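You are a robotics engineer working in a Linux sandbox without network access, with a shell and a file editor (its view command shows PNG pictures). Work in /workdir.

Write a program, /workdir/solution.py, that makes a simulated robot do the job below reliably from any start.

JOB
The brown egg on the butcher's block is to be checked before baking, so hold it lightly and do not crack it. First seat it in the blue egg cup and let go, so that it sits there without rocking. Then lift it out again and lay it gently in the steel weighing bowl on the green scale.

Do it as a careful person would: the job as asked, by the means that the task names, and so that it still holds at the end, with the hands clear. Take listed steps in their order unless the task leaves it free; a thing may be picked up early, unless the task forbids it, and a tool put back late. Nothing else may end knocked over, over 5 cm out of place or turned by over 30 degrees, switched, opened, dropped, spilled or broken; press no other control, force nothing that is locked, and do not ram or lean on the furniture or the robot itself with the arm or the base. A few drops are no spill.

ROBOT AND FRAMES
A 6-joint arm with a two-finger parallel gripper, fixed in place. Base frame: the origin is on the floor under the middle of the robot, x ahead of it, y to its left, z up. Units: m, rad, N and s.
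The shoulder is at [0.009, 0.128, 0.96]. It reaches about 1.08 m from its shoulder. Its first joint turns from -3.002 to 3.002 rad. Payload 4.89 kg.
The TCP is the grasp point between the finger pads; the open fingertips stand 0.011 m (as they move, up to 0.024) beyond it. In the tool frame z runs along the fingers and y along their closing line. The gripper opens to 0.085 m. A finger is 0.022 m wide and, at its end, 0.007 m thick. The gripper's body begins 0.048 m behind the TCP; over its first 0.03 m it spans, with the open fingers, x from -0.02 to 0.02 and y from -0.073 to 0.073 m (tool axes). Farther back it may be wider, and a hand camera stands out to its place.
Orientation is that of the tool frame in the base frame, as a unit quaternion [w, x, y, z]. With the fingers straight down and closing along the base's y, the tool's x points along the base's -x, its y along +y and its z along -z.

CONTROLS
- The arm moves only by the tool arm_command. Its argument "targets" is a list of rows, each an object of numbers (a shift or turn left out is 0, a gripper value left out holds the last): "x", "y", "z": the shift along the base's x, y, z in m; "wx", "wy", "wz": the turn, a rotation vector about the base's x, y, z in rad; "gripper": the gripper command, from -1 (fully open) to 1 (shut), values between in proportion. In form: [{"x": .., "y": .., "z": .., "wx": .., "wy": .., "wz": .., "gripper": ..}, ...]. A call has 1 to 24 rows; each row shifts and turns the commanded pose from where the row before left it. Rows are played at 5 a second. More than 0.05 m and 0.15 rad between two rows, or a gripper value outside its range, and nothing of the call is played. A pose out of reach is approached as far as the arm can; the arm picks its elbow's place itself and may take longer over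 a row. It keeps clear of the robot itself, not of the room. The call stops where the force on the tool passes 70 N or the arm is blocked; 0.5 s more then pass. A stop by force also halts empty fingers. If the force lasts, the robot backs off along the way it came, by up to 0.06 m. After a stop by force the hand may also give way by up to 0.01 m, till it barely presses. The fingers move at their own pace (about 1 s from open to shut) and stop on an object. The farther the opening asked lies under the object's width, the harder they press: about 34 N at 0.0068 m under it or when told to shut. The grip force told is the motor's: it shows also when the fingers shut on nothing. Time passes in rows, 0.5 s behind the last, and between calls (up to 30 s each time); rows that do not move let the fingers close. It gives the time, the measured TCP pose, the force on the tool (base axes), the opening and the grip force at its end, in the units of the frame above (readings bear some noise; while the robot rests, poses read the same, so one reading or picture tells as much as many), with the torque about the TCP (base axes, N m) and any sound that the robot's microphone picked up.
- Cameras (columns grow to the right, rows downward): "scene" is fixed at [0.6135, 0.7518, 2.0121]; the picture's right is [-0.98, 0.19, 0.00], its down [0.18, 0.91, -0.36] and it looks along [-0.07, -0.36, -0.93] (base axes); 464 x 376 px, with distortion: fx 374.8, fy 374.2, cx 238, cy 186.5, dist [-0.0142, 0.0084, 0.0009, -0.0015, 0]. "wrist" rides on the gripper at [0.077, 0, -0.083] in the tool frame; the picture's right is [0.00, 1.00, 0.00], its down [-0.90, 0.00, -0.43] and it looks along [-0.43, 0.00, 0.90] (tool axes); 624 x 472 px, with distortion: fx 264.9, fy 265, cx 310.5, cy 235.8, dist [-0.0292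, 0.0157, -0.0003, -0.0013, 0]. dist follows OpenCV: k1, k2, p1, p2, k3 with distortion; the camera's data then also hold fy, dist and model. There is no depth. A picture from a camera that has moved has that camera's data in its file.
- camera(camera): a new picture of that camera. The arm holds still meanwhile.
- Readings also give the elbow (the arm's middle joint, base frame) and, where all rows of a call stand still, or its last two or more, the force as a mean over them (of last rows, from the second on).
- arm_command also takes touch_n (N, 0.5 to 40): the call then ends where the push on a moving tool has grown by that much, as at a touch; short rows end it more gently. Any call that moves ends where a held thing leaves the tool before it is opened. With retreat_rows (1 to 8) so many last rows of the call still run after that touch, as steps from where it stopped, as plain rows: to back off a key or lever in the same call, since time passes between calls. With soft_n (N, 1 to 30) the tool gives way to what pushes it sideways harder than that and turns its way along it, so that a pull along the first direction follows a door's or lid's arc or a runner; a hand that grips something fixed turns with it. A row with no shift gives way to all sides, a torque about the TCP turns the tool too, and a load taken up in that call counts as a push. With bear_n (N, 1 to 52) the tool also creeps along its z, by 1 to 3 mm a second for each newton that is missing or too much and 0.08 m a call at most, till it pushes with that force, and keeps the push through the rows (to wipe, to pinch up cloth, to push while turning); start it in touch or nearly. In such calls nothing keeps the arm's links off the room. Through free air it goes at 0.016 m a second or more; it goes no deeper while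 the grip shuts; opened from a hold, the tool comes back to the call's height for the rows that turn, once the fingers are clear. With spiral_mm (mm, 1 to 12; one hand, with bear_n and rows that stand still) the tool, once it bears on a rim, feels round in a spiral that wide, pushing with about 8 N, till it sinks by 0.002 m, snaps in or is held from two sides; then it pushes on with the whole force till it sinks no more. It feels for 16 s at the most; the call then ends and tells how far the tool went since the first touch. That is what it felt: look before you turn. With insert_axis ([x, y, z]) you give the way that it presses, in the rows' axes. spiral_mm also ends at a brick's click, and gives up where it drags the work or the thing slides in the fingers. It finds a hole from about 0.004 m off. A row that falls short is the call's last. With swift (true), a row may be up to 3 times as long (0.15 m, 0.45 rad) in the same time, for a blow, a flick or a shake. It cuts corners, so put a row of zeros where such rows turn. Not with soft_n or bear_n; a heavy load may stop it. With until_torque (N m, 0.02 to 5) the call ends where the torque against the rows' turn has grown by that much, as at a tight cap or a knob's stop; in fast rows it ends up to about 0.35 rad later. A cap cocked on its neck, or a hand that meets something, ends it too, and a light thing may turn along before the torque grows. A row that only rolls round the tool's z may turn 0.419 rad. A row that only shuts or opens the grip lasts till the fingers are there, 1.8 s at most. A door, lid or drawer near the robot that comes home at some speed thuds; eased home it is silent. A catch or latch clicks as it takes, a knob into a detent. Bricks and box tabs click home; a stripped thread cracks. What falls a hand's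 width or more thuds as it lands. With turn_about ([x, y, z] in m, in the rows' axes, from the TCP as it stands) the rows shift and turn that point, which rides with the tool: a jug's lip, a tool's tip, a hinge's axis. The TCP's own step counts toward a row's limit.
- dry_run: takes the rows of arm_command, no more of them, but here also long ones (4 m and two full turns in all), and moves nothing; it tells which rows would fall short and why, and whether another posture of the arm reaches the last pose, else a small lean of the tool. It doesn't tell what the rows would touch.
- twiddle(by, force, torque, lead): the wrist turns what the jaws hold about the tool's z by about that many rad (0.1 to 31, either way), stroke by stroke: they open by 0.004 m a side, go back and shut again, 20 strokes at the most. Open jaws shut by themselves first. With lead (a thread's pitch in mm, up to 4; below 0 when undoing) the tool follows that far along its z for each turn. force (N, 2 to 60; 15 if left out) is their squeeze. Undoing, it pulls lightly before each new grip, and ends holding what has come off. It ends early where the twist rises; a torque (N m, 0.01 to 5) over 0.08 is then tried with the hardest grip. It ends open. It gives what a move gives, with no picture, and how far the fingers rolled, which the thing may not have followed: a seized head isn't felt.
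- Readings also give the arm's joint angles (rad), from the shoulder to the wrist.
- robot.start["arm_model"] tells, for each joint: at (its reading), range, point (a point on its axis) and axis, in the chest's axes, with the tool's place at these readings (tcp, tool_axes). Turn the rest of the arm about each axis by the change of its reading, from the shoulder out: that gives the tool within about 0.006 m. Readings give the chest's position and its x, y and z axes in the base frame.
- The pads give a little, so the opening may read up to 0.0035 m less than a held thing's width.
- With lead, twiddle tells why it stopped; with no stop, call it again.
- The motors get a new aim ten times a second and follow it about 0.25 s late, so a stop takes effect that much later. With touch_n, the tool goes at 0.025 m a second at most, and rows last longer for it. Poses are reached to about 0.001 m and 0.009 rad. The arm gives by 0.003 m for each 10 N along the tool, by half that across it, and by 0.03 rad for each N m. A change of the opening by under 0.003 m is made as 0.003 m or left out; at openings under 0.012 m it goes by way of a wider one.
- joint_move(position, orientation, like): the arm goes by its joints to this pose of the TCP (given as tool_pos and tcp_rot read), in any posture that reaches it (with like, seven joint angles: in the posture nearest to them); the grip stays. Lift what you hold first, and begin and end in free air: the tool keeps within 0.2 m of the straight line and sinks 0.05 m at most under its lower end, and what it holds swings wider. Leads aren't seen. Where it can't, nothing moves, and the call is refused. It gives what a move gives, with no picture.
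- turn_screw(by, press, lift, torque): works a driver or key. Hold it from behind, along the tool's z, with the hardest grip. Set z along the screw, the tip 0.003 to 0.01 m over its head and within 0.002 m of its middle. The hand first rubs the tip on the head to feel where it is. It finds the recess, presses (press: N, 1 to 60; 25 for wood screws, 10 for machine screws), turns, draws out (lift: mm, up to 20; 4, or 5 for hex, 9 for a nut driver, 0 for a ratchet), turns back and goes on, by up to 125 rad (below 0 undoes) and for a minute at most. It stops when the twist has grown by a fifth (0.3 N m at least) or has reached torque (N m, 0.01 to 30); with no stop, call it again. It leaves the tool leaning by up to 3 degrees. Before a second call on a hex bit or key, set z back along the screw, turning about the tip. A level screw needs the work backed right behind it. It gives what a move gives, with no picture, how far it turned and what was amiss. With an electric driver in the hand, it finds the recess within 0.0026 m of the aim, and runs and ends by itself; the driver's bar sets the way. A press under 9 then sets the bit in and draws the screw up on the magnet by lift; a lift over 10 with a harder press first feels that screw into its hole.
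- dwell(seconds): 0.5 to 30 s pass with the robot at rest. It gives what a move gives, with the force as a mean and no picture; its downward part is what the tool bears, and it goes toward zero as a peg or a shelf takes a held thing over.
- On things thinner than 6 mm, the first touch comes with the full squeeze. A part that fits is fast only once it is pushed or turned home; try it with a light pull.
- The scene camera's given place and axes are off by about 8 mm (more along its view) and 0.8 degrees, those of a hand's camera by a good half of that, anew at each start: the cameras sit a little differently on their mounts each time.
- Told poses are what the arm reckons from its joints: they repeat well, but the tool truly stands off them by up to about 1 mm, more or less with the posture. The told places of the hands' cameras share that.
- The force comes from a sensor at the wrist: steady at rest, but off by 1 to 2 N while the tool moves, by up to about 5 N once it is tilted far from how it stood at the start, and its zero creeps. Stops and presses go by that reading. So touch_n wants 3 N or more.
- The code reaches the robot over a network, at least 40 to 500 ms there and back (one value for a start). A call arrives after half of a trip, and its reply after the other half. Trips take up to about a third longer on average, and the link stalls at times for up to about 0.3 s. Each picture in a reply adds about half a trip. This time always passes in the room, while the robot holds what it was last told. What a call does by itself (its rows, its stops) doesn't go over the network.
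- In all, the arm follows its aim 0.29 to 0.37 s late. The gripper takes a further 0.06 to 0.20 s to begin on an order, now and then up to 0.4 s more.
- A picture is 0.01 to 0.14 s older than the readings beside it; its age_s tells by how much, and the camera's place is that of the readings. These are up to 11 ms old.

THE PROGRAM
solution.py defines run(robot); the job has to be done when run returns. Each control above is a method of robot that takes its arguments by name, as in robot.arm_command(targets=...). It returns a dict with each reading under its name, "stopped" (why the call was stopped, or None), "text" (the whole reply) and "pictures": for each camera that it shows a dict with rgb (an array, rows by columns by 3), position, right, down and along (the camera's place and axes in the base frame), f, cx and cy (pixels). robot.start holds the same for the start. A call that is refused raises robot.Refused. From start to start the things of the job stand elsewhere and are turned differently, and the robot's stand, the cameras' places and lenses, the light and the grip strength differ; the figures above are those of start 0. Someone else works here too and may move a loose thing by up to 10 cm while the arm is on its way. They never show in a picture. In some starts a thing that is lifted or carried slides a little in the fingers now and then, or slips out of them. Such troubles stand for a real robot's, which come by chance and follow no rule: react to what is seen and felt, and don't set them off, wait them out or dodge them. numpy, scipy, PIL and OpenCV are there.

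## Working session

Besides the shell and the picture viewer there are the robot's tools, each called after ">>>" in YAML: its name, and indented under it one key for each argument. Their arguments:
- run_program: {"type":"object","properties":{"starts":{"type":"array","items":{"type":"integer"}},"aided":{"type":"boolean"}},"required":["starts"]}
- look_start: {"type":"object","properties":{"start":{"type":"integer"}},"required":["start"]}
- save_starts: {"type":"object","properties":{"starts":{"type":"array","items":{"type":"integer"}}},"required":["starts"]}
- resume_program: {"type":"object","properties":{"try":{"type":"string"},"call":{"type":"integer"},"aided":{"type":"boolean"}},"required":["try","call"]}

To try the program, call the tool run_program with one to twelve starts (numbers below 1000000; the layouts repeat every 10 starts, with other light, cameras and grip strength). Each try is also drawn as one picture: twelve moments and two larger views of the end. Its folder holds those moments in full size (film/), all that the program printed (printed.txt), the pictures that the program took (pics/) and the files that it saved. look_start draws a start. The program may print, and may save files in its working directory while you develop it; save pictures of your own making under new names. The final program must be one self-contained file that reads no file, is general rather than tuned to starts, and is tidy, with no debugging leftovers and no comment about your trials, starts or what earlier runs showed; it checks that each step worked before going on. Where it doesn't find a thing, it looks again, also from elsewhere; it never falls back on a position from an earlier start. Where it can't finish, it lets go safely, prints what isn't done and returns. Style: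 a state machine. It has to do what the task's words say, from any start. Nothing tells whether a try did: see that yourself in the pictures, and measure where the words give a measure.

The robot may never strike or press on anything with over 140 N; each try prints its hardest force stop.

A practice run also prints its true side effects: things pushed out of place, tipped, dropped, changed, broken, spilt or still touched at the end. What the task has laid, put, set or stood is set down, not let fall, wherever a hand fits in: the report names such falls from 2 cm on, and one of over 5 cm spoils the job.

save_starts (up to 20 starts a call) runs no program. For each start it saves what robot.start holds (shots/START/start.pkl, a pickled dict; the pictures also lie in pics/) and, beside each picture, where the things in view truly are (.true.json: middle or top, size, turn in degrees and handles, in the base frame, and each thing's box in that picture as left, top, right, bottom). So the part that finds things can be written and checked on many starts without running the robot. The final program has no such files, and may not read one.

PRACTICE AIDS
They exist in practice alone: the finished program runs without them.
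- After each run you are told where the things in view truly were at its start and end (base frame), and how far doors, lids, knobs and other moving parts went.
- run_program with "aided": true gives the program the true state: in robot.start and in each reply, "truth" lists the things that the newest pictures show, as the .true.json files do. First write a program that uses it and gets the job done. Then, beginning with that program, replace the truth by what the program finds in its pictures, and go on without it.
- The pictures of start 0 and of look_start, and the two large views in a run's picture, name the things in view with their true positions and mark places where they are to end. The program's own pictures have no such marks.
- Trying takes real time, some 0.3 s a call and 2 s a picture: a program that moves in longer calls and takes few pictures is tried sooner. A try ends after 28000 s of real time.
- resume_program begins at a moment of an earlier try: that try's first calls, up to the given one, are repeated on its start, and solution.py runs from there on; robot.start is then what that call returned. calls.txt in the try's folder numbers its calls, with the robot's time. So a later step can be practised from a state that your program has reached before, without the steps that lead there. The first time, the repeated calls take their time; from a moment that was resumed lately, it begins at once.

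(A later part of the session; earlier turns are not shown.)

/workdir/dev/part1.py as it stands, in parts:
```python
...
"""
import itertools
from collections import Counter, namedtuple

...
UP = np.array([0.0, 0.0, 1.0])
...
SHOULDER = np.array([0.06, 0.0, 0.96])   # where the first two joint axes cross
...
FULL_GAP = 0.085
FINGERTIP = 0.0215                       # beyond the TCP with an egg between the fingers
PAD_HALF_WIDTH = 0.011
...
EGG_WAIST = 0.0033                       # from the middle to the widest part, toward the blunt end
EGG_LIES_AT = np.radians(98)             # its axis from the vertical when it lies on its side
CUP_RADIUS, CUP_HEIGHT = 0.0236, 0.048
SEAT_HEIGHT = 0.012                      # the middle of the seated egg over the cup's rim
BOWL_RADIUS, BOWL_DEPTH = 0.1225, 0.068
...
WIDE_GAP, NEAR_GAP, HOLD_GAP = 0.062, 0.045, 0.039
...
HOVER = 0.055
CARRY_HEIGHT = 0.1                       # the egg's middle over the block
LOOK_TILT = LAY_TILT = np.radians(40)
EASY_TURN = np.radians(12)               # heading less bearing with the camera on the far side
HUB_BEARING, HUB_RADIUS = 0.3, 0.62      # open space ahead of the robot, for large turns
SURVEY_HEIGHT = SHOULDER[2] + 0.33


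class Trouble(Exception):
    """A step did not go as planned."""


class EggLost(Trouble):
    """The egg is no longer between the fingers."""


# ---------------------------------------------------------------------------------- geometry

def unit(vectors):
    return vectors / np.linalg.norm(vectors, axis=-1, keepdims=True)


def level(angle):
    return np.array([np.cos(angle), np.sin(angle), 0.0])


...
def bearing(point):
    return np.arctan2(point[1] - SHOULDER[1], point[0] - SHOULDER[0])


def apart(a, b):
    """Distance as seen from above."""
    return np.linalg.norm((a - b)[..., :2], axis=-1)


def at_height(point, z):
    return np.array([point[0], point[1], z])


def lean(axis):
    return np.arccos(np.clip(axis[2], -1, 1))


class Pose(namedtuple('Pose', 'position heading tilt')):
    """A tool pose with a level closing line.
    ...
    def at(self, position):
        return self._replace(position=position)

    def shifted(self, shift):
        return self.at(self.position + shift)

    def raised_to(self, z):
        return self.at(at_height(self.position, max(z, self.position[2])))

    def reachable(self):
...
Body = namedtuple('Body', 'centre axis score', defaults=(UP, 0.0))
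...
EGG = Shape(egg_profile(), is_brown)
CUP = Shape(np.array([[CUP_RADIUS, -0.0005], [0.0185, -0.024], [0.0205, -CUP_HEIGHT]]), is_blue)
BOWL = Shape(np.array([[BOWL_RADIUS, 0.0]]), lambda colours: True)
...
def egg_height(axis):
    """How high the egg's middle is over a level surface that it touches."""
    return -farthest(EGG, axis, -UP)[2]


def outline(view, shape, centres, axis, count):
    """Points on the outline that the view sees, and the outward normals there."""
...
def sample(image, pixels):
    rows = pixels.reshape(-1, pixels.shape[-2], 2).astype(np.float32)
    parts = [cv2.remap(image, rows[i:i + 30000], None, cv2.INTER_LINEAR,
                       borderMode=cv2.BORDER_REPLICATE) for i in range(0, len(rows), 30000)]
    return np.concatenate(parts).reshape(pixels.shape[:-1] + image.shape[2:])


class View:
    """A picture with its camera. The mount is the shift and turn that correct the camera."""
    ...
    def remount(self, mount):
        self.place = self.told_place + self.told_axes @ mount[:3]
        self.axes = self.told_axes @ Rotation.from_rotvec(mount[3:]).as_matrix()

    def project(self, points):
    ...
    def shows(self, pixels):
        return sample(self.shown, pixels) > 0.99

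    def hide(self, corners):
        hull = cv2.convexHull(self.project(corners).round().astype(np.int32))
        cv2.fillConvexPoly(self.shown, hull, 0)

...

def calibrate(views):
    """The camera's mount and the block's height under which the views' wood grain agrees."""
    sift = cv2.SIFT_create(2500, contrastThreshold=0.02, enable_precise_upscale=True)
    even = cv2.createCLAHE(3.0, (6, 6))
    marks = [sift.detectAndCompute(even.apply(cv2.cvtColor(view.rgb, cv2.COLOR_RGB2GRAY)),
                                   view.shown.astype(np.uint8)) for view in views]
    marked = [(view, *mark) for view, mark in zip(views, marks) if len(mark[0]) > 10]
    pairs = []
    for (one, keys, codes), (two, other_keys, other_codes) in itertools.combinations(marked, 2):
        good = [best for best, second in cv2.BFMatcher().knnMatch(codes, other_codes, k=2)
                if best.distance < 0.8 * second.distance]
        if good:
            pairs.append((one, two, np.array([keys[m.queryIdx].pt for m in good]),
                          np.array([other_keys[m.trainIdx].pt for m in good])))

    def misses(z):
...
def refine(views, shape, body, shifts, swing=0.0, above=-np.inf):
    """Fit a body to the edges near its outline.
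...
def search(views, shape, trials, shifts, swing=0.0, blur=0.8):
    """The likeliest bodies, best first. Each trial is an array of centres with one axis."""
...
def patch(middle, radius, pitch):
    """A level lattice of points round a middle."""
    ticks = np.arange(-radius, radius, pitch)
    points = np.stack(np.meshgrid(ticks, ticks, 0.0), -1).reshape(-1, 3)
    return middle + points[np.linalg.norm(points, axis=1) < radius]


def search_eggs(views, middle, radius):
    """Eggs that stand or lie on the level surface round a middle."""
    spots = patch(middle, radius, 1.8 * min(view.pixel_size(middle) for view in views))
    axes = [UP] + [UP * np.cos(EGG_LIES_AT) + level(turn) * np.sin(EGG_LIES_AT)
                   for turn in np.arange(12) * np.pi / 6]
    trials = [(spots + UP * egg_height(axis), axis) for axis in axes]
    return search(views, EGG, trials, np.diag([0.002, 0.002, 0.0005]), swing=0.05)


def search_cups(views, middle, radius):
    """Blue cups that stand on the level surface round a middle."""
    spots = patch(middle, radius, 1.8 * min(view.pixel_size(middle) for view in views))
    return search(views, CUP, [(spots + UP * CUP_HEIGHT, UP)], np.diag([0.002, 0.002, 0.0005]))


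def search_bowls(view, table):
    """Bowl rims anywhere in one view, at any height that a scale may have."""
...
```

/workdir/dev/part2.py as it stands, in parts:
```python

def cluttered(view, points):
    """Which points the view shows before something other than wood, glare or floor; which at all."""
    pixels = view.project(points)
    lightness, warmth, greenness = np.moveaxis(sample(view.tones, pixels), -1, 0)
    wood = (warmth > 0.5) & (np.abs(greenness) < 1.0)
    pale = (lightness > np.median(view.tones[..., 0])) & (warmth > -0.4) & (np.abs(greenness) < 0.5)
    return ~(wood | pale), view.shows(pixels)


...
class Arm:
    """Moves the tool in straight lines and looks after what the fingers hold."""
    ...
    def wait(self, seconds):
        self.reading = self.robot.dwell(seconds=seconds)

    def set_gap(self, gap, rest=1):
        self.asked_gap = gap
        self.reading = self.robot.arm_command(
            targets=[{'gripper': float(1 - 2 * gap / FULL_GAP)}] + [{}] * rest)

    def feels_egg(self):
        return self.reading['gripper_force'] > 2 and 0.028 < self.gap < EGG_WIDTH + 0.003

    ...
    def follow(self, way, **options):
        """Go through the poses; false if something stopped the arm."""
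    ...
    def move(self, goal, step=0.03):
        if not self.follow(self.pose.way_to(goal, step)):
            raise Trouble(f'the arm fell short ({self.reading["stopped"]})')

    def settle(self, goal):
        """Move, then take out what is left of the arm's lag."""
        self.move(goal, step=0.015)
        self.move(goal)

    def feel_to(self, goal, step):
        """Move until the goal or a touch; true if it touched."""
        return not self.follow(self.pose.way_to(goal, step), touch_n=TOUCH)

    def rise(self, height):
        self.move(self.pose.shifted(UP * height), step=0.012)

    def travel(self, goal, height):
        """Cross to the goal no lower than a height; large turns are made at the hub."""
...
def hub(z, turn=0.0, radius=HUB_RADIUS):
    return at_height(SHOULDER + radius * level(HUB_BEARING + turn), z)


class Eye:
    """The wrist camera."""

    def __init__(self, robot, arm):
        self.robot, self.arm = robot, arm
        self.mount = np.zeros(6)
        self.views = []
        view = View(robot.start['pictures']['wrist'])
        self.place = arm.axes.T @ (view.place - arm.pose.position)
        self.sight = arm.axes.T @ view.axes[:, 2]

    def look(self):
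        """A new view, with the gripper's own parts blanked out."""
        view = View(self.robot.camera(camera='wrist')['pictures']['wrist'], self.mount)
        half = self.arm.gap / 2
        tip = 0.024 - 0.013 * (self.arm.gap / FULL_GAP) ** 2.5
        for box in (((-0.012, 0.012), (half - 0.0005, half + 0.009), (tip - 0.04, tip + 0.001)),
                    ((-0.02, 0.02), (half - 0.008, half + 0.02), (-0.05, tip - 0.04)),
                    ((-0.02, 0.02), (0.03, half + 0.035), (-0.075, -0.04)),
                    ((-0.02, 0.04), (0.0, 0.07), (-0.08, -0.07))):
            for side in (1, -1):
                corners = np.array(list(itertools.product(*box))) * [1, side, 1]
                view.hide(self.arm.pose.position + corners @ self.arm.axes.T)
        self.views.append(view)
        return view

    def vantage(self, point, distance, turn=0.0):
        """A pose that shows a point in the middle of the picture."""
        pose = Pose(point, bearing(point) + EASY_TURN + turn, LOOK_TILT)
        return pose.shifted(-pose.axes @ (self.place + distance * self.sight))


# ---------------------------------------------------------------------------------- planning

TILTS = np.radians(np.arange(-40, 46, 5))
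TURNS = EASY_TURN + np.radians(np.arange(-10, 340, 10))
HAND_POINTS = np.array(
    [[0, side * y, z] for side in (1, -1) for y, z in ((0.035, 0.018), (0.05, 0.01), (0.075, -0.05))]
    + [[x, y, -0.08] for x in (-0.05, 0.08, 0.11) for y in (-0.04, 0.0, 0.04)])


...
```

```bash
cd /workdir/dev; python3 - <<'E'
s=open('part1.py').read()
s=s.replace('''def calibrate(views):
    """The camera's mount and the block's height under which the views' wood grain agrees."""
    sift = cv2.SIFT_create(2500, contrastThreshold=0.02, enable_precise_upscale=True)
    even = cv2.createCLAHE(3.0, (6, 6))
    marks = [sift.detectAndCompute(even.apply(cv2.cvtColor(view.rgb, cv2.COLOR_RGB2GRAY)),
                                   view.shown.astype(np.uint8)) for view in views]
    marked = [(view, *mark) for view, mark in zip(views, marks) if len(mark[0]) > 10]
''','''    @functools.cached_property
    def marks(self):
        """Places in the picture that can be recognised in others, and their descriptions."""
        grey = cv2.createCLAHE(3.0, (6, 6)).apply(cv2.cvtColor(self.rgb, cv2.COLOR_RGB2GRAY))
        sift = cv2.SIFT_create(2500, contrastThreshold=0.02, enable_precise_upscale=True)
        return sift.detectAndCompute(grey, self.shown.astype(np.uint8))


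def calibrate(views):
    """The camera's mount and the block's height under which the views' wood grain agrees."""
    marked = [(view, *view.marks) for view in views if len(view.marks[0]) > 10]
''').replace('''blur)


    @functools''','''blur)

    @functools''').replace('import itertools\n','import functools\nimport itertools\n')
s=s.replace('''    """Eggs that stand or lie on the level surface round a middle."""''','''    """Eggs that stand, lie or sit in a cup on the level surface round a middle."""''')
s=s.replace('''    trials = [(spots + UP * egg_height(axis), axis) for axis in axes]
''','''    trials = [(spots + UP * egg_height(axis), axis) for axis in axes]
    trials.append((spots + UP * (CUP_HEIGHT + SEAT_HEIGHT), UP))
''')
s=s.replace('''class EggLost(Trouble):
    """The egg is no longer between the fingers."""


''','')
s=s.replace('''SURVEY_HEIGHT = SHOULDER[2] + 0.33
''','''SURVEY_HEIGHT = SHOULDER[2] + 0.33
SURE = 0.62                              # a likeness that shadows and wood patches stay under

# Where to look over the block from: bearing less the hub's, radius, heading less bearing, tilt.
FIRST_LOOKS = ((0, 0.68, 180, 5), (-9, 0.66, 105, 25), (-9, 0.6, 15, 40), (7, 0.62, 15, 38))
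OTHER_LOOKS = ((-22, 0.66, 15, 30), (0, 0.8, 15, 40), (12, 0.66, 15, 35), (0, 0.5, 15, 25))
''')
open('part1.py','w').write(s)
s=open('part2.py').read()
s=s[:s.index('class Eye:')].replace('EggLost','Trouble')
s+='''class Eye:
    """The wrist camera."""

    def __init__(self, robot, arm):
        self.robot, self.arm = robot, arm
        self.mount = np.zeros(6)
        self.recent = deque(maxlen=12)
        view = View(robot.start['pictures']['wrist'])
        self.place = arm.axes.T @ (view.place - arm.pose.position)
        self.axes = arm.axes.T @ view.axes

    def look(self):
        """A new view, with the gripper's own parts blanked out."""
        view = View(self.robot.camera(camera='wrist')['pictures']['wrist'], self.mount)
        half = self.arm.gap / 2
        tip = 0.024 - 0.013 * (self.arm.gap / FULL_GAP) ** 2.5
        for box in (((-0.012, 0.012), (half - 0.0005, half + 0.009), (tip - 0.04, tip + 0.001)),
                    ((-0.02, 0.02), (half - 0.008, half + 0.02), (-0.05, tip - 0.04)),
                    ((-0.02, 0.02), (0.03, half + 0.035), (-0.075, -0.04)),
                    ((-0.02, 0.04), (0.0, 0.07), (-0.08, -0.07))):
            for side in (1, -1):
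                corners = np.array(list(itertools.product(*box))) * [1, side, 1]
                view.hide(self.arm.pose.position + corners @ self.arm.axes.T)
        self.recent.append(view)
        return view

    def aimed(self, pose, point, upward=0.0):
        """The pose, shifted level till the point shows at an angle over the picture's middle."""
        ray = pose.axes @ self.axes @ [0, -np.sin(upward), np.cos(upward)]
        camera = pose.position + pose.axes @ self.place
        return pose.shifted(point - camera - ray * (point[2] - camera[2]) / ray[2])

    def clutter(self, points):
        """Which points may lie in or over something, by the two newest views that show them."""
        blocked = np.ones(points.shape[:-1], bool)
        asked = np.zeros(points.shape[:-1], int)
        for view in reversed(self.recent):
            foreign, shown = cluttered(view, points)
            shown &= asked < 2
            blocked &= foreign | ~shown
            asked += shown
        return blocked & (asked > 0)


# ---------------------------------------------------------------------------------- planning

TILTS = np.radians(np.arange(-40, 46, 5))
TURNS = EASY_TURN + np.radians(np.arange(-10, 340, 10))
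HAND_POINTS = np.array(
    [[0, side * y, z] for side in (1, -1) for y, z in ((0.035, 0.018), (0.05, 0.01), (0.075, -0.05))]
    + [[x, y, -0.08] for x in (-0.05, 0.08, 0.11) for y in (-0.04, 0.0, 0.04)])


def usable(pose):
    return pose.reachable() and pose.shifted(UP * (HOVER + 0.015)).reachable()


def upright_tilt(axis):
    """The tilt that stands an egg upright, given its axis in the tool frame."""
    return np.arctan2(axis[0], -axis[2])


def grip_point(tilt):
    """Where the egg's widest part should be, in the tool frame, to meet the cup at this tilt.

    It lies as deep between the pads as their lowest corners, at the cup's rim, allow.
    """
    from_side = PAD_HALF_WIDTH - min(0.005, 0.017 * abs(tilt))
    from_tip = (SEAT_HEIGHT - EGG_WAIST - 0.001 - from_side * abs(np.sin(tilt))) / np.cos(tilt)
    return np.array([-np.sign(tilt) * (PAD_HALF_WIDTH - from_side), 0, FINGERTIP - from_tip])


def gripping(egg, pose, point):
    """The pose, moved so that the egg's widest part is at a point of the tool frame."""
    return pose.at(egg.centre - EGG_WAIST * egg.axis - pose.axes @ point)


def placing(held, pose, centre):
    """The pose, moved so that the held egg's middle is at a centre."""
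    return pose.at(centre - pose.axes @ held.centre)


# ----------------------------------------------------------------------------------- the job

class Job:
    """The state machine: each state does one step, checks it and returns the next state."""

    MOST_VISITS = 8

    def __init__(self, robot):
        self.robot = robot
        self.arm = Arm(robot)
        self.eye = Eye(robot, self.arm)
        self.table = None        # the block's height
        self.overview = []       # the newest views of the whole block
        self.gauge_views = []    # the views that the camera is calibrated by
        self.cup = self.bowl = self.egg = None
        self.held = None         # the egg in the tool frame
        self.seatings = 0
        self.seated = self.laid = False

    def run(self):
        visits = Counter()
        state = self.survey
        while state and visits[state.__name__] < self.MOST_VISITS:
            visits[state.__name__] += 1
            try:
                state = state()
            except (Trouble, self.robot.Refused) as trouble:
                print(f'{state.__name__}: {trouble}')
                state = self.recover
        self.finish()

    # States.

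    def survey(self):
        self.look_over_block(FIRST_LOOKS if not self.gauge_views else OTHER_LOOKS)
        self.gauge(self.overview)
        return self.find_bowl

    def find_bowl(self):
        scene = View(self.robot.camera(camera='scene')['pictures']['scene'])
        guesses = [bowl.centre for bowl in search_bowls(scene, self.table)[:1]]
        guesses += [hub(SURVEY_HEIGHT - 0.1, turn, 0.75) for turn in (0.4, 0.8, -0.4, -0.8)]
        for guess in guesses:
            for _ in range(3):
                place = at_height(guess, SURVEY_HEIGHT + 0.04) - 0.19 * level(bearing(guess))
                self.arm.travel(Pose(place, bearing(guess) + EASY_TURN, np.radians(45)), place[2])
                bowl = surest(search_bowls(self.eye.look(), self.table))
                if not bowl:
                    break
                if apart(bowl.centre, guess) < 0.06:
                    self.bowl = bowl
                    self.arm.travel(self.arm.pose.at(hub(SURVEY_HEIGHT)), SURVEY_HEIGHT)
                    return self.find_cup
                guess = bowl.centre
        raise Trouble('the bowl is not to be seen')

    def find_cup(self):
        self.cup = self.find(search_cups, self.cup)
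        if not self.cup:
            raise Trouble('the blue cup is not to be seen')
        return self.find_egg

    def find_egg(self):
        self.egg = self.find(search_eggs, self.egg)
        if not self.egg:
            raise Trouble('the egg is not to be seen')
        return self.check_seat if self.is_cupped(self.egg) else self.pick_up

    def pick_up(self):
        arm, cupped = self.arm, self.is_cupped(self.egg)
        stance, point, onward = self.plan_grip()
        arm.set_gap(WIDE_GAP, rest=0)
        for _ in range(4):
            hover = gripping(self.egg, stance, point).shifted(UP * HOVER)
            arm.travel(hover, hover.position[2])
            if self.watch_egg(0.006) < 0.004:
                break
        clearance = 0.004 * UP * cupped
        grasp = gripping(self.egg, stance, point)
        arm.settle(grasp.shifted(UP * (HOVER - 0.01)))
        if arm.feel_to(grasp.shifted(clearance), step=0.005):
            raise Trouble('the fingers met something on the way down')
        self.watch_egg(0.002)
        grasp = gripping(self.egg, stance, point)
        arm.settle(grasp.shifted(clearance))
        arm.set_gap(NEAR_GAP)
        if cupped:
            on_rim = arm.feel_to(grasp.shifted(-0.004 * UP), step=0.0007)
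            arm.move(arm.pose.shifted(0.001 * UP) if on_rim else grasp)
        arm.set_gap(HOLD_GAP, rest=2)
        if not arm.feels_egg():
            raise Trouble('the fingers did not close on the egg')
        self.held = Body(arm.axes.T @ (self.egg.centre - arm.pose.position),
                         arm.axes.T @ self.egg.axis)
        arm.holding, self.overview = True, []
        arm.rise(max(0.045, self.table + CARRY_HEIGHT - self.egg.centre[2]))
        return onward

    def turn_egg(self):
        """Lay the egg down with its blunt end outward, so that it can be stood upright."""
        self.put_down(EASY_TURN + (np.pi if self.held.axis[0] > 0 else 0))
        return self.find_egg

    def seat(self):
        arm = self.arm
        stance = self.sight_cup()
        seat = placing(self.held, stance, self.cup.centre + UP * SEAT_HEIGHT)
        arm.settle(seat.shifted(UP * 0.028))
        view = self.eye.look()
        self.measure_hold(view)
        view.hide(outline(view, EGG, self.egg.centre, self.egg.axis, 24)[0])
        if not shows_blue(view, self.cup):
            raise Trouble('the cup is no longer under the egg')
        seat = placing(self.held, stance, self.cup.centre + UP * SEAT_HEIGHT)
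        arm.settle(seat.shifted(UP * 0.024))
        self.lower_to(seat)
        self.let_go()
        self.seatings += 1
        arm.rise(HOVER)
        return self.check_seat

    def check_seat(self):
        """The egg has to sit in the blue cup by itself, upright and still."""
        self.egg = Body(at_height(self.egg.centre, self.table + CUP_HEIGHT + SEAT_HEIGHT),
                        self.egg.axis)
        self.watch_egg(0.006)
        for _ in range(6):
            self.arm.wait(1.5)
            if self.watch_egg(0.002) < 0.0008:
                break
        else:
            raise Trouble('the egg keeps rocking')
        self.cup = Body(at_height(self.egg.centre, self.table + CUP_HEIGHT))
        if not shows_blue(self.eye.recent[-1], self.cup):
            raise Trouble('the egg is not in the blue cup')
        crooked = lean(self.egg.axis) > np.radians(15)
        self.seated = self.seated or not crooked or self.seatings >= 3
        return self.pick_up

    def lay(self):
        arm = self.arm
        stance = Pose(self.bowl.centre, bearing(self.bowl.centre) + EASY_TURN, LAY_TILT)
        ahead = level(stance.heading)
        over = placing(self.held, stance, self.bowl.centre + 0.075 * UP - 0.05 * ahead)
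        if apart(arm.pose.position, self.bowl.centre) > 0.15:
            outside = self.bowl.centre + 0.32 * unit(hub(self.bowl.centre[2]) - self.bowl.centre)
            arm.travel(over.at(at_height(outside, over.position[2])), arm.pose.position[2])
        arm.travel(over, over.position[2])
        view = self.eye.look()
        self.measure_hold(view)
        bowl = refine([view], BOWL, self.bowl, np.diag([0.005, 0.005, 0.003]))
        if bowl.score < SURE:
            self.bowl = surest(search_bowls(view, self.table)) or self.bowl
            raise Trouble('the bowl is not where it was')
        self.bowl = bowl
        # Let go, the egg rolls back onto its side; it is set down that far beyond the middle.
        axis = stance.axes @ self.held.axis
        roll = 0.02 * (EGG_LIES_AT - lean(axis)) * -np.sign(axis @ ahead)
        rest = bowl.centre + (egg_height(axis) - BOWL_DEPTH) * UP + np.clip(roll, -0.025, 0.025) * ahead
        down = placing(self.held, stance, rest)
        if arm.feel_to(down.shifted(0.025 * UP), step=0.005):
            raise Trouble('the hand met something over the bowl')
        self.lower_to(down)
        self.let_go()
        arm.move(down.shifted(0.11 * UP - 0.04 * ahead), step=0.015)
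        return self.check_bowl

    def check_bowl(self):
        """The egg has to lie still on the bowl's floor."""
        floor = self.bowl.centre - BOWL_DEPTH * UP
        before = None
        for attempt in range(8):
            self.arm.wait(1.5)
            egg = surest(search_eggs([self.eye.look()], floor, 0.06))
            if egg and before and apart(egg.centre, before.centre) < 0.002:
                self.laid = True
                return None
            if not egg:
                pose = Pose(self.bowl.centre + 0.08 * UP, self.arm.pose.heading, LOOK_TILT)
                self.arm.move(self.eye.aimed(pose, floor, 0.2 * (attempt % 3)))
            before = egg
        self.arm.travel(self.arm.pose.at(hub(SURVEY_HEIGHT)), SURVEY_HEIGHT)
        self.egg = None
        return self.find_egg

    def recover(self):
        """Get clear of things and take up the job at the step that is due."""
        arm = self.arm
        over_bowl = self.bowl and apart(arm.pose.position, self.bowl.centre) < 0.15
        if not arm.holding:
            arm.set_gap(WIDE_GAP)
        if self.table is not None:
            top = self.bowl.centre[2] + 0.08 if over_bowl else self.table + CARRY_HEIGHT + 0.015
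            arm.move(arm.pose.raised_to(top), step=0.012)
        if self.table is None:
            return self.survey
        if not self.bowl:
            return self.find_bowl
        if not self.cup:
            return self.find_cup
        if arm.holding:
            return self.lay if self.seated else self.seat
        return self.check_bowl if over_bowl and self.seated else self.find_egg

    def finish(self):
        """Leave the egg safe and the hand clear, and tell what is not done."""
        arm = self.arm
        try:
            if arm.holding:
                self.put_down(EASY_TURN)
            arm.travel(Pose(hub(SURVEY_HEIGHT), HUB_BEARING + EASY_TURN, LOOK_TILT),
                       min(arm.pose.position[2] + 0.05, SURVEY_HEIGHT))
        except (Trouble, self.robot.Refused) as trouble:
            print(f'finish: {trouble}')
        if self.laid:
            print('Done: the egg sat still in the blue cup and now lies in the weighing bowl.')
        elif self.seated:
            print('Not done: the egg sat in the blue cup, but was not seen to lie in the bowl.')
        else:
            print('Not done: the egg was neither seated in the blue cup nor laid in the bowl.')

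    # Looking.

    def gauge(self, views):
        """Calibrate the camera and the block's height anew with more views."""
        self.gauge_views += views
        self.eye.mount, self.table = calibrate(self.gauge_views)
        for view in self.eye.recent:
            view.remount(self.eye.mount)

    def look_over_block(self, looks):
        self.overview = []
        for turn, radius, heading, tilt in looks:
            place = hub(SURVEY_HEIGHT, np.radians(turn), radius)
            pose = Pose(place, bearing(place) + np.radians(heading), np.radians(tilt))
            self.arm.travel(pose, min(self.arm.pose.position[2] + 0.05, SURVEY_HEIGHT))
            self.overview.append(self.eye.look())

    def find(self, search, last_seen):
        """Look for a thing where it was last seen, then all over the block, from ever new places."""
        found = last_seen and self.look_closely(search, last_seen.centre)
        for looks in (None, OTHER_LOOKS, FIRST_LOOKS):
            if found:
                break
            if looks:
                self.look_over_block(looks)
            tried = []
            for guess in search(self.overview, hub(self.table, 0, 0.7), 0.5) if self.overview else []:
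                fresh = all(apart(guess.centre, other) > 0.05 for other in tried)
                if fresh and len(tried) < 3 and guess.score > 0.45 and not found:
                    tried.append(guess.centre)
                    found = self.look_closely(search, guess.centre)
        return found

    def look_closely(self, search, point):
        """The thing, if a close view of the point's surroundings shows it."""
        for _ in range(3):
            pose = Pose(at_height(point, self.table + 0.14), bearing(point) + EASY_TURN, LOOK_TILT)
            pose = self.eye.aimed(pose, at_height(point, self.table + 0.03))
            if not pose.reachable() or self.crowding([pose])[0] > 5:
                return None
            self.arm.travel(pose, pose.position[2])
            view = self.eye.look()
            if len(self.gauge_views) < 7:
                self.gauge([view])
            found = surest(search([view], at_height(point, self.table), 0.14))
            if not found or apart(found.centre, point) < 0.03:
                return found
            point = found.centre
        return found

    def is_cupped(self, egg):
        return egg.centre[2] > self.table + CUP_HEIGHT - 0.003

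    def watch_egg(self, leeway):
        """Measure the free egg anew from where the hand is; returns how far it has shifted."""
        cupped = self.is_cupped(self.egg)
        standing = not cupped and lean(self.egg.axis) < 0.5
        height = CUP_HEIGHT + SEAT_HEIGHT if cupped else egg_height(UP if standing else self.egg.axis)
        expected = Body(at_height(self.egg.centre, self.table + height),
                        UP if standing else self.egg.axis)
        egg = refine([self.eye.look()], EGG, expected, np.diag([leeway, leeway, 0.0003]),
                     swing=0 if standing else 0.05,
                     above=self.table + CUP_HEIGHT + 0.001 if cupped else -np.inf)
        if egg.score < SURE - 0.1:
            raise Trouble('the egg is not where it was')
        shift, self.egg = apart(egg.centre, self.egg.centre), egg
        return shift

    def measure_hold(self, view):
        """Measure where the egg sits between the fingers; it may have slid."""
        axes, position = self.arm.axes, self.arm.pose.position
        self.egg = Body(position + axes @ self.held.centre, axes @ self.held.axis)
        egg = refine([view], EGG, self.egg, (axes * [0.003, 0.001, 0.006]).T, swing=0.02)
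        if egg.score > SURE:
            self.egg = egg
            self.held = Body(axes.T @ (egg.centre - position), axes.T @ egg.axis)

    def sight_cup(self):
        """Find the cup past the held egg, and return the stance to seat the egg in."""
        asides = [(0.0, 0.0), (0.06, 0.0), (0.06, 0.25), (0.14, -0.25), (0.14, 0.3), (0.14, 0.0)]
        for higher, sideways in asides:
            stance = self.plan_seat()
            middle = at_height(self.cup.centre, self.table + CARRY_HEIGHT + higher)
            pose = self.eye.aimed(placing(self.held, stance, middle), self.cup.centre, 0.32)
            pose = pose.shifted(stance.axes[:, 1] * sideways * 0.3 - level(stance.heading) * higher / 2)
            if not pose.reachable():
                continue
            self.arm.travel(pose, min(pose.position[2], self.arm.pose.position[2] + 0.03))
            view = self.eye.look()
            self.measure_hold(view)
            cup = surest(search_cups([view], at_height(self.cup.centre, self.table), 0.14))
            if cup:
                near, self.cup = not higher and apart(cup.centre, self.cup.centre) < 0.015, cup
                if near:
                    return stance
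                if len(asides) < 10:
                    asides.insert(asides.index((higher, sideways)) + 1, (0.0, 0.0))
        raise Trouble('the blue cup is not to be seen')

    # Choosing how to hold the hand.

    def crowding(self, poses):
        """For each pose, a cost for the hand's nearness to other things and to the bowl."""
        points = np.array([pose.position + HAND_POINTS @ pose.axes.T for pose in poses])
        spine = np.array([pose.position - np.outer([0, 0.08, 0.16, 0.24, 0.3], pose.axes[:, 2])
                          for pose in poses])
        room = apart(spine, self.bowl.centre).min(1) - BOWL_RADIUS
        return 3 * self.eye.clutter(points).mean(1) + 200 * np.maximum(0.085 - room, 0)

    def cheapest(self, options):
        """The best of (cost, pose, ...) options, by reach, crowding and the turn it takes."""
        options = [option for option in options if usable(option[1])]
        if not options:
            raise Trouble('the place is out of reach')
        costs = self.crowding([option[1] for option in options])
        costs += [cost + 0.12 * abs(pose.unwound - bearing(pose.position) - EASY_TURN)
                  for cost, pose, *_ in options]
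        return options[costs.argmin()][1:]

    def plan_grip(self):
        """The stance for taking the egg, its place between the pads, and the state to follow."""
        egg, cupped = self.egg, self.is_cupped(self.egg)
        if lean(egg.axis) > np.radians(15 if cupped else 30):
            along = np.arctan2(egg.axis[1], egg.axis[0])
            headings = [along, along + np.pi]
        else:
            headings, egg = bearing(egg.centre) + TURNS, Body(egg.centre)
        seat = self.cup.centre + UP * (SEAT_HEIGHT + 0.012)
        seat_tilts = np.array([tilt for tilt in TILTS if any(
            usable(Pose(seat, bearing(seat) + turn, tilt)) for turn in TURNS)] or [0.0])
        options = []
        for heading, tilt in itertools.product(headings, TILTS[TILTS > -0.36]):
            stance = Pose(egg.centre, heading, tilt)
            wanted = upright_tilt(stance.axes.T @ egg.axis)
            seat_tilt = seat_tilts[np.abs(seat_tilts - wanted).argmin()]
            point, onward = grip_point(tilt), self.lay
            if self.seated:
                cost = abs(tilt)
            elif abs(seat_tilt - wanted) < np.radians(25) or cupped:
                cost, onward = abs(seat_tilt) + 4 * abs(seat_tilt - wanted), self.seat
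                point = point if cupped else grip_point(seat_tilt)
            else:
                cost, onward = 5 + abs(tilt), self.turn_egg
            options.append((cost, gripping(egg, stance, point), point, onward))
        return self.cheapest(options)

    def plan_seat(self):
        seat, wanted = self.cup.centre + UP * SEAT_HEIGHT, upright_tilt(self.held.axis)
        return self.cheapest(
            (4 * abs(tilt - wanted), placing(self.held, Pose(seat, bearing(seat) + turn, tilt), seat))
            for turn, tilt in itertools.product(TURNS, TILTS))[0]

    # Setting down.

    def lower_to(self, pose):
        """Lower the egg until it is borne, which has to be about at the pose."""
        arm = self.arm
        arm.feel_to(pose.shifted(0.006 * UP), step=0.004)
        for _ in range(3):
            if not arm.feel_to(pose.shifted(-0.012 * UP), step=0.001):
                raise Trouble('nothing bore the egg')
            if arm.pose.position[2] < pose.position[2] + 0.006:
                self.egg = Body(arm.pose.position + arm.axes @ self.held.centre,
                                arm.axes @ self.held.axis)
                return
            arm.move(arm.pose.shifted(0.002 * UP))
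        raise Trouble('the egg met something too early')

    def let_go(self):
        self.arm.holding = False
        self.arm.set_gap(0.047, rest=4)
        self.arm.set_gap(WIDE_GAP)

    def put_down(self, turn):
        """Lay the egg on a clear part of the block, at a heading less its bearing."""
        arm = self.arm
        spots = patch(hub(self.table, 0, 0.7), 0.16, 0.02)
        surroundings = spots[:, None] + patch(0, 0.09, 0.015)
        costs = self.eye.clutter(surroundings).mean(1) + 0.2 * apart(spots, hub(0, 0, 0.7))
        spot = spots[np.argmin(costs + (apart(spots, self.cup.centre) < 0.12))]
        tilt = upright_tilt(self.held.axis) - EGG_LIES_AT * np.sign(self.held.axis[0])
        stance = Pose(spot, bearing(spot) + turn, np.clip(tilt, -0.3, LAY_TILT))
        down = placing(self.held, stance, spot + UP * egg_height(stance.axes @ self.held.axis))
        if apart(arm.pose.position, self.bowl.centre) < 0.3:
            arm.travel(arm.pose.at(hub(arm.pose.position[2])), arm.pose.position[2])
        arm.travel(down.shifted(0.03 * UP), down.position[2] + 0.08)
        self.measure_hold(self.eye.look())
        self.lower_to(placing(self.held, stance, down.position + stance.axes @ self.held.centre))
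        self.let_go()
        arm.rise(0.08)


def run(robot):
    Job(robot).run()
'''
s=s.replace('''def cluttered(view, points):''','''def surest(bodies):
    return bodies[0] if bodies and bodies[0].score > SURE else None


def shows_blue(view, cup):
    """Whether blue shows at the cup's wall and foot, where an egg does not hide them."""
    rays = outline(view, CUP, cup.centre, UP, 48)[0] - cup.centre
    pixels = view.project(cup.centre + rays * np.array([0.7, 0.8, 0.9, 0.97])[:, None, None])
    red, green, blue = sample(view.rgb, pixels)[view.shows(pixels)].astype(float).T
    return np.sum((blue > 1.25 * red + 4) & (blue > 1.05 * green)) > 8


def cluttered(view, points):''')
open('part2.py','w').write(s)
s=open('part1.py').read().replace('Counter, namedtuple','Counter, deque, namedtuple'); open('part1.py','w').write(s)
E
cat > harness.py <<'E'


# ---- development harness (not part of the final program)
import sys, pickle, time as _time
_LOG=[]; _S={}
class _Proxy:
    def __init__(s,r): s._r=r; s.start=r.start; s.Refused=r.Refused; _LOG.append(('start',{},r.start)); s._note(r.start)
    def _note(s,rep):
        for t in rep.get('truth') or []:
            if t['name']=='egg': _S['egg']=np.array(t['centre']); _S['tilt']=t['tilt']
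            if t['name']=='scale bowl': _S['bowl']=np.array(t['top'])+[0,0,.068]
            if t['name']=='egg cup' and t['yaw']!=90.0: _S['cup']=np.array(t['centre'])+[0,0,.024]
        if 'tool_pos' in rep: _S['rep']=rep
    def __getattr__(s,n):
        f=getattr(s._r,n)
        def g(**k):
            rep=f(**k); s._note(rep)
            _LOG.append((n,k,rep if n=='camera' else {a:b for a,b in rep.items() if a!='pictures'}))
            if n!='camera':
                w,x,y,z=rep['tcp_rot']; A=Rotation.from_quat([x,y,z,w]).as_matrix()
                gp=[r['gripper'] for r in k.get('targets',[]) if 'gripper' in r]
                print('   %d'%(len(_LOG)-1),n[:3],len(k.get('targets',[])),'T' if 'touch_n' in k else '','W%.1f'%((1-gp[0])*42.5) if gp else '','t',rep['time'],rep['tool_pos'],'h%.0f t%.0f'%(np.degrees(np.arctan2(A[0,1],-A[1,1])),np.degrees(np.arctan2(A[2,0],-A[2,2]))),'F',rep['wrist_force'],rep['finger_gap'],rep['gripper_force'],
                      'in',(A.T@(_S['egg']-rep['tool_pos'])*1000).round() if 'egg' in _S else '',_S.get('tilt'),(rep['stopped'] or '')[:60])
            else: print('   %d'%(len(_LOG)-1),'pic',k['camera'])
            return rep
        return g
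def _mm(b,k):
    if b is None: return 'None'
    return '%s[%s sc%.2f lean%.0f]'%(k,((b.centre-_S[k])*1000).round(1) if k in _S else b.centre.round(4),b.score,np.degrees(lean(b.axis)))
def _wrap(name):
    f=getattr(Job,name)
    def g(self,*a,**k):
        if name in _STATES: print('==',name)
        try: return f(self,*a,**k)
        finally: print(' >',name,'table',self.table and round(self.table,4),_mm(self.egg,'egg'),_mm(self.cup,'cup'),_mm(self.bowl,'bowl') if name in('find_bowl','lay') else '','held',self.held and (self.held.centre*1000).round(1),'true egg',_S.get('egg'),_S.get('tilt'))
    g.__name__=name; setattr(Job,name,g)
_STATES='survey find_bowl find_cup find_egg pick_up turn_egg seat check_seat lay check_bowl recover finish'.split()
for _n in _STATES+['watch_egg','measure_hold','sight_cup']: _wrap(_n)
def run(robot):
    out=sys.stdout; sys.stdout=open('out.txt','w',buffering=1); np.set_printoptions(suppress=True)
    _LOG.clear(); _S.clear()
    try:
        job=Job(_Proxy(robot))
        if '_prelude' in globals(): _prelude(job)
        job.run()
        if 'egg' in _S: print('OFFSET',((_S['egg']-_S['bowl'])*1000).round())
    except Exception:
        import traceback; traceback.print_exc(file=sys.stdout); traceback.print_exc(file=out)
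    finally: pickle.dump(_LOG,open('log2.pkl','wb')); sys.stdout=out
E
cat > build.sh <<'E'
#!/bin/bash
cd /workdir/dev; cat part1.py part2.py > main.py
if [ -z "$1" ]; then cp main.py ../solution.py; else cat main.py harness.py ${2} > ../solution.py; fi
python3 -m pyflakes main.py 2>/dev/null; python3 -c "import ast;ast.parse(open('/workdir/solution.py').read())"; wc -l ../solution.py
E
chmod +x build.sh; ./build.sh h; python3 -c "
import main"
```

```text
1113 ../solution.py
```

>>> run_program:
  starts: [41,25,20]
  aided: true

```text
start 41: the program ran to its end; ended at 172 s after 95 calls; force stops 0; side effects: none; picture: runs/010_start41/film.png
truly, at the start (base frame, m): egg middle [0.602, 0.223, 0.948], turned -107.0 degrees; egg cup middle [0.648, 0.34, 0.944], turned 153.0 degrees; scale bowl top [0.375, 0.715, 1.14], turned 98.0 degrees; dark green cloth middle [0.37, 0.438, 0.961], its own corners [[0.433, 0.322, 0.923], [0.477, 0.534, 0.975], [0.328, 0.563, 0.943], [0.27, 0.354, 0.926]], 84% lying open; clear food box lid middle [0.4, 0.485, 0.968], turned 78.0 degrees; steel weighing bowl middle [0.375, 0.715, 1.172], turned 98.0 degrees
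truly, at the end (base frame, m): egg middle [0.371, 0.712, 1.16], turned 175.0 degrees; egg cup middle [0.647, 0.34, 0.944], turned 153.0 degrees; scale bowl top [0.375, 0.715, 1.14], turned 98.0 degrees; egg cup middle [0.741, 0.27, 0.944], turned 90.0 degrees
truly, parts that move: scale needle turns from -80 (shut) to 420 (open) degrees: 0 at the start, 0 to 0 on the way, 0 at the end; group lock lever turns from 0 (shut) to 80 (open) degrees: 0.3 at the start, 0.3 to 0.3 on the way, 0.3 at the end; espresso mode dial turns from 0 (shut) to 120 (open) degrees: 0 at the start, 0 to 0 on the way, 0 at the end; processor whisk turns from 0 (shut) to 360 (open) degrees: 0 at the start, 0 to 0 on the way, 0 at the end; food processor dial turns from 0 (shut) to 120 (open) degrees: 0 at the start, 0 to 0 on the way, 0 at the end

start 25: the program ran to its end; ended at 199 s after 97 calls; force stops 0; side effects: none; picture: runs/010_start25/film.png
truly, at the start (base frame, m): egg middle [0.88, 0.326, 0.948], turned 124.0 degrees; egg cup middle [0.971, 0.086, 0.944], turned 76.0 degrees; scale bowl top [0.475, 0.665, 1.14], turned 98.0 degrees; dark green cloth middle [0.47, 0.389, 0.961], its own corners [[0.533, 0.272, 0.923], [0.576, 0.484, 0.975], [0.428, 0.514, 0.943], [0.37, 0.304, 0.926]], 84% lying open
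truly, at the end (base frame, m): egg middle [0.449, 0.671, 1.159], turned 114.0 degrees; egg cup middle [0.971, 0.085, 0.944], turned 75.0 degrees; scale bowl top [0.475, 0.665, 1.14], turned 98.0 degrees; dark green cloth middle [0.47, 0.389, 0.961], its own corners [[0.533, 0.272, 0.923], [0.576, 0.484, 0.975], [0.428, 0.514, 0.943], [0.37, 0.304, 0.926]], 84% lying open; clear food box lid middle [0.5, 0.435, 0.968], turned 78.0 degrees
truly, parts that move: group lock lever turns from 0 (shut) to 80 (open) degrees: 0.3 at the start, 0.3 to 0.3 on the way, 0.3 at the end; espresso mode dial turns from 0 (shut) to 120 (open) degrees: 0 at the start, 0 to 0 on the way, 0 at the end; food processor dial turns from 0 (shut) to 120 (open) degrees: 0 at the start, 0 to 0 on the way, 0 at the end; processor whisk turns from 0 (shut) to 360 (open) degrees: 0 at the start, 0 to 0 on the way, 0 at the end

start 20: the program ran to its end; ended at 46 s after 28 calls; force stops 0; side effects: none; picture: runs/010_start20/film.png
truly, at the start (base frame, m): egg middle [0.939, 0.489, 0.948], turned -144.0 degrees; egg cup middle [0.655, 0.414, 0.944], turned 136.0 degrees; scale bowl top [0.425, 0.715, 1.14], turned 98.0 degrees
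truly, at the end (base frame, m): egg middle [0.939, 0.489, 0.948], turned -144.0 degrees; egg cup middle [0.655, 0.414, 0.944], turned 136.0 degrees; scale bowl top [0.425, 0.715, 1.14], turned 98.0 degrees; egg cup middle [0.85, 0.383, 0.944], turned 90.0 degrees
```

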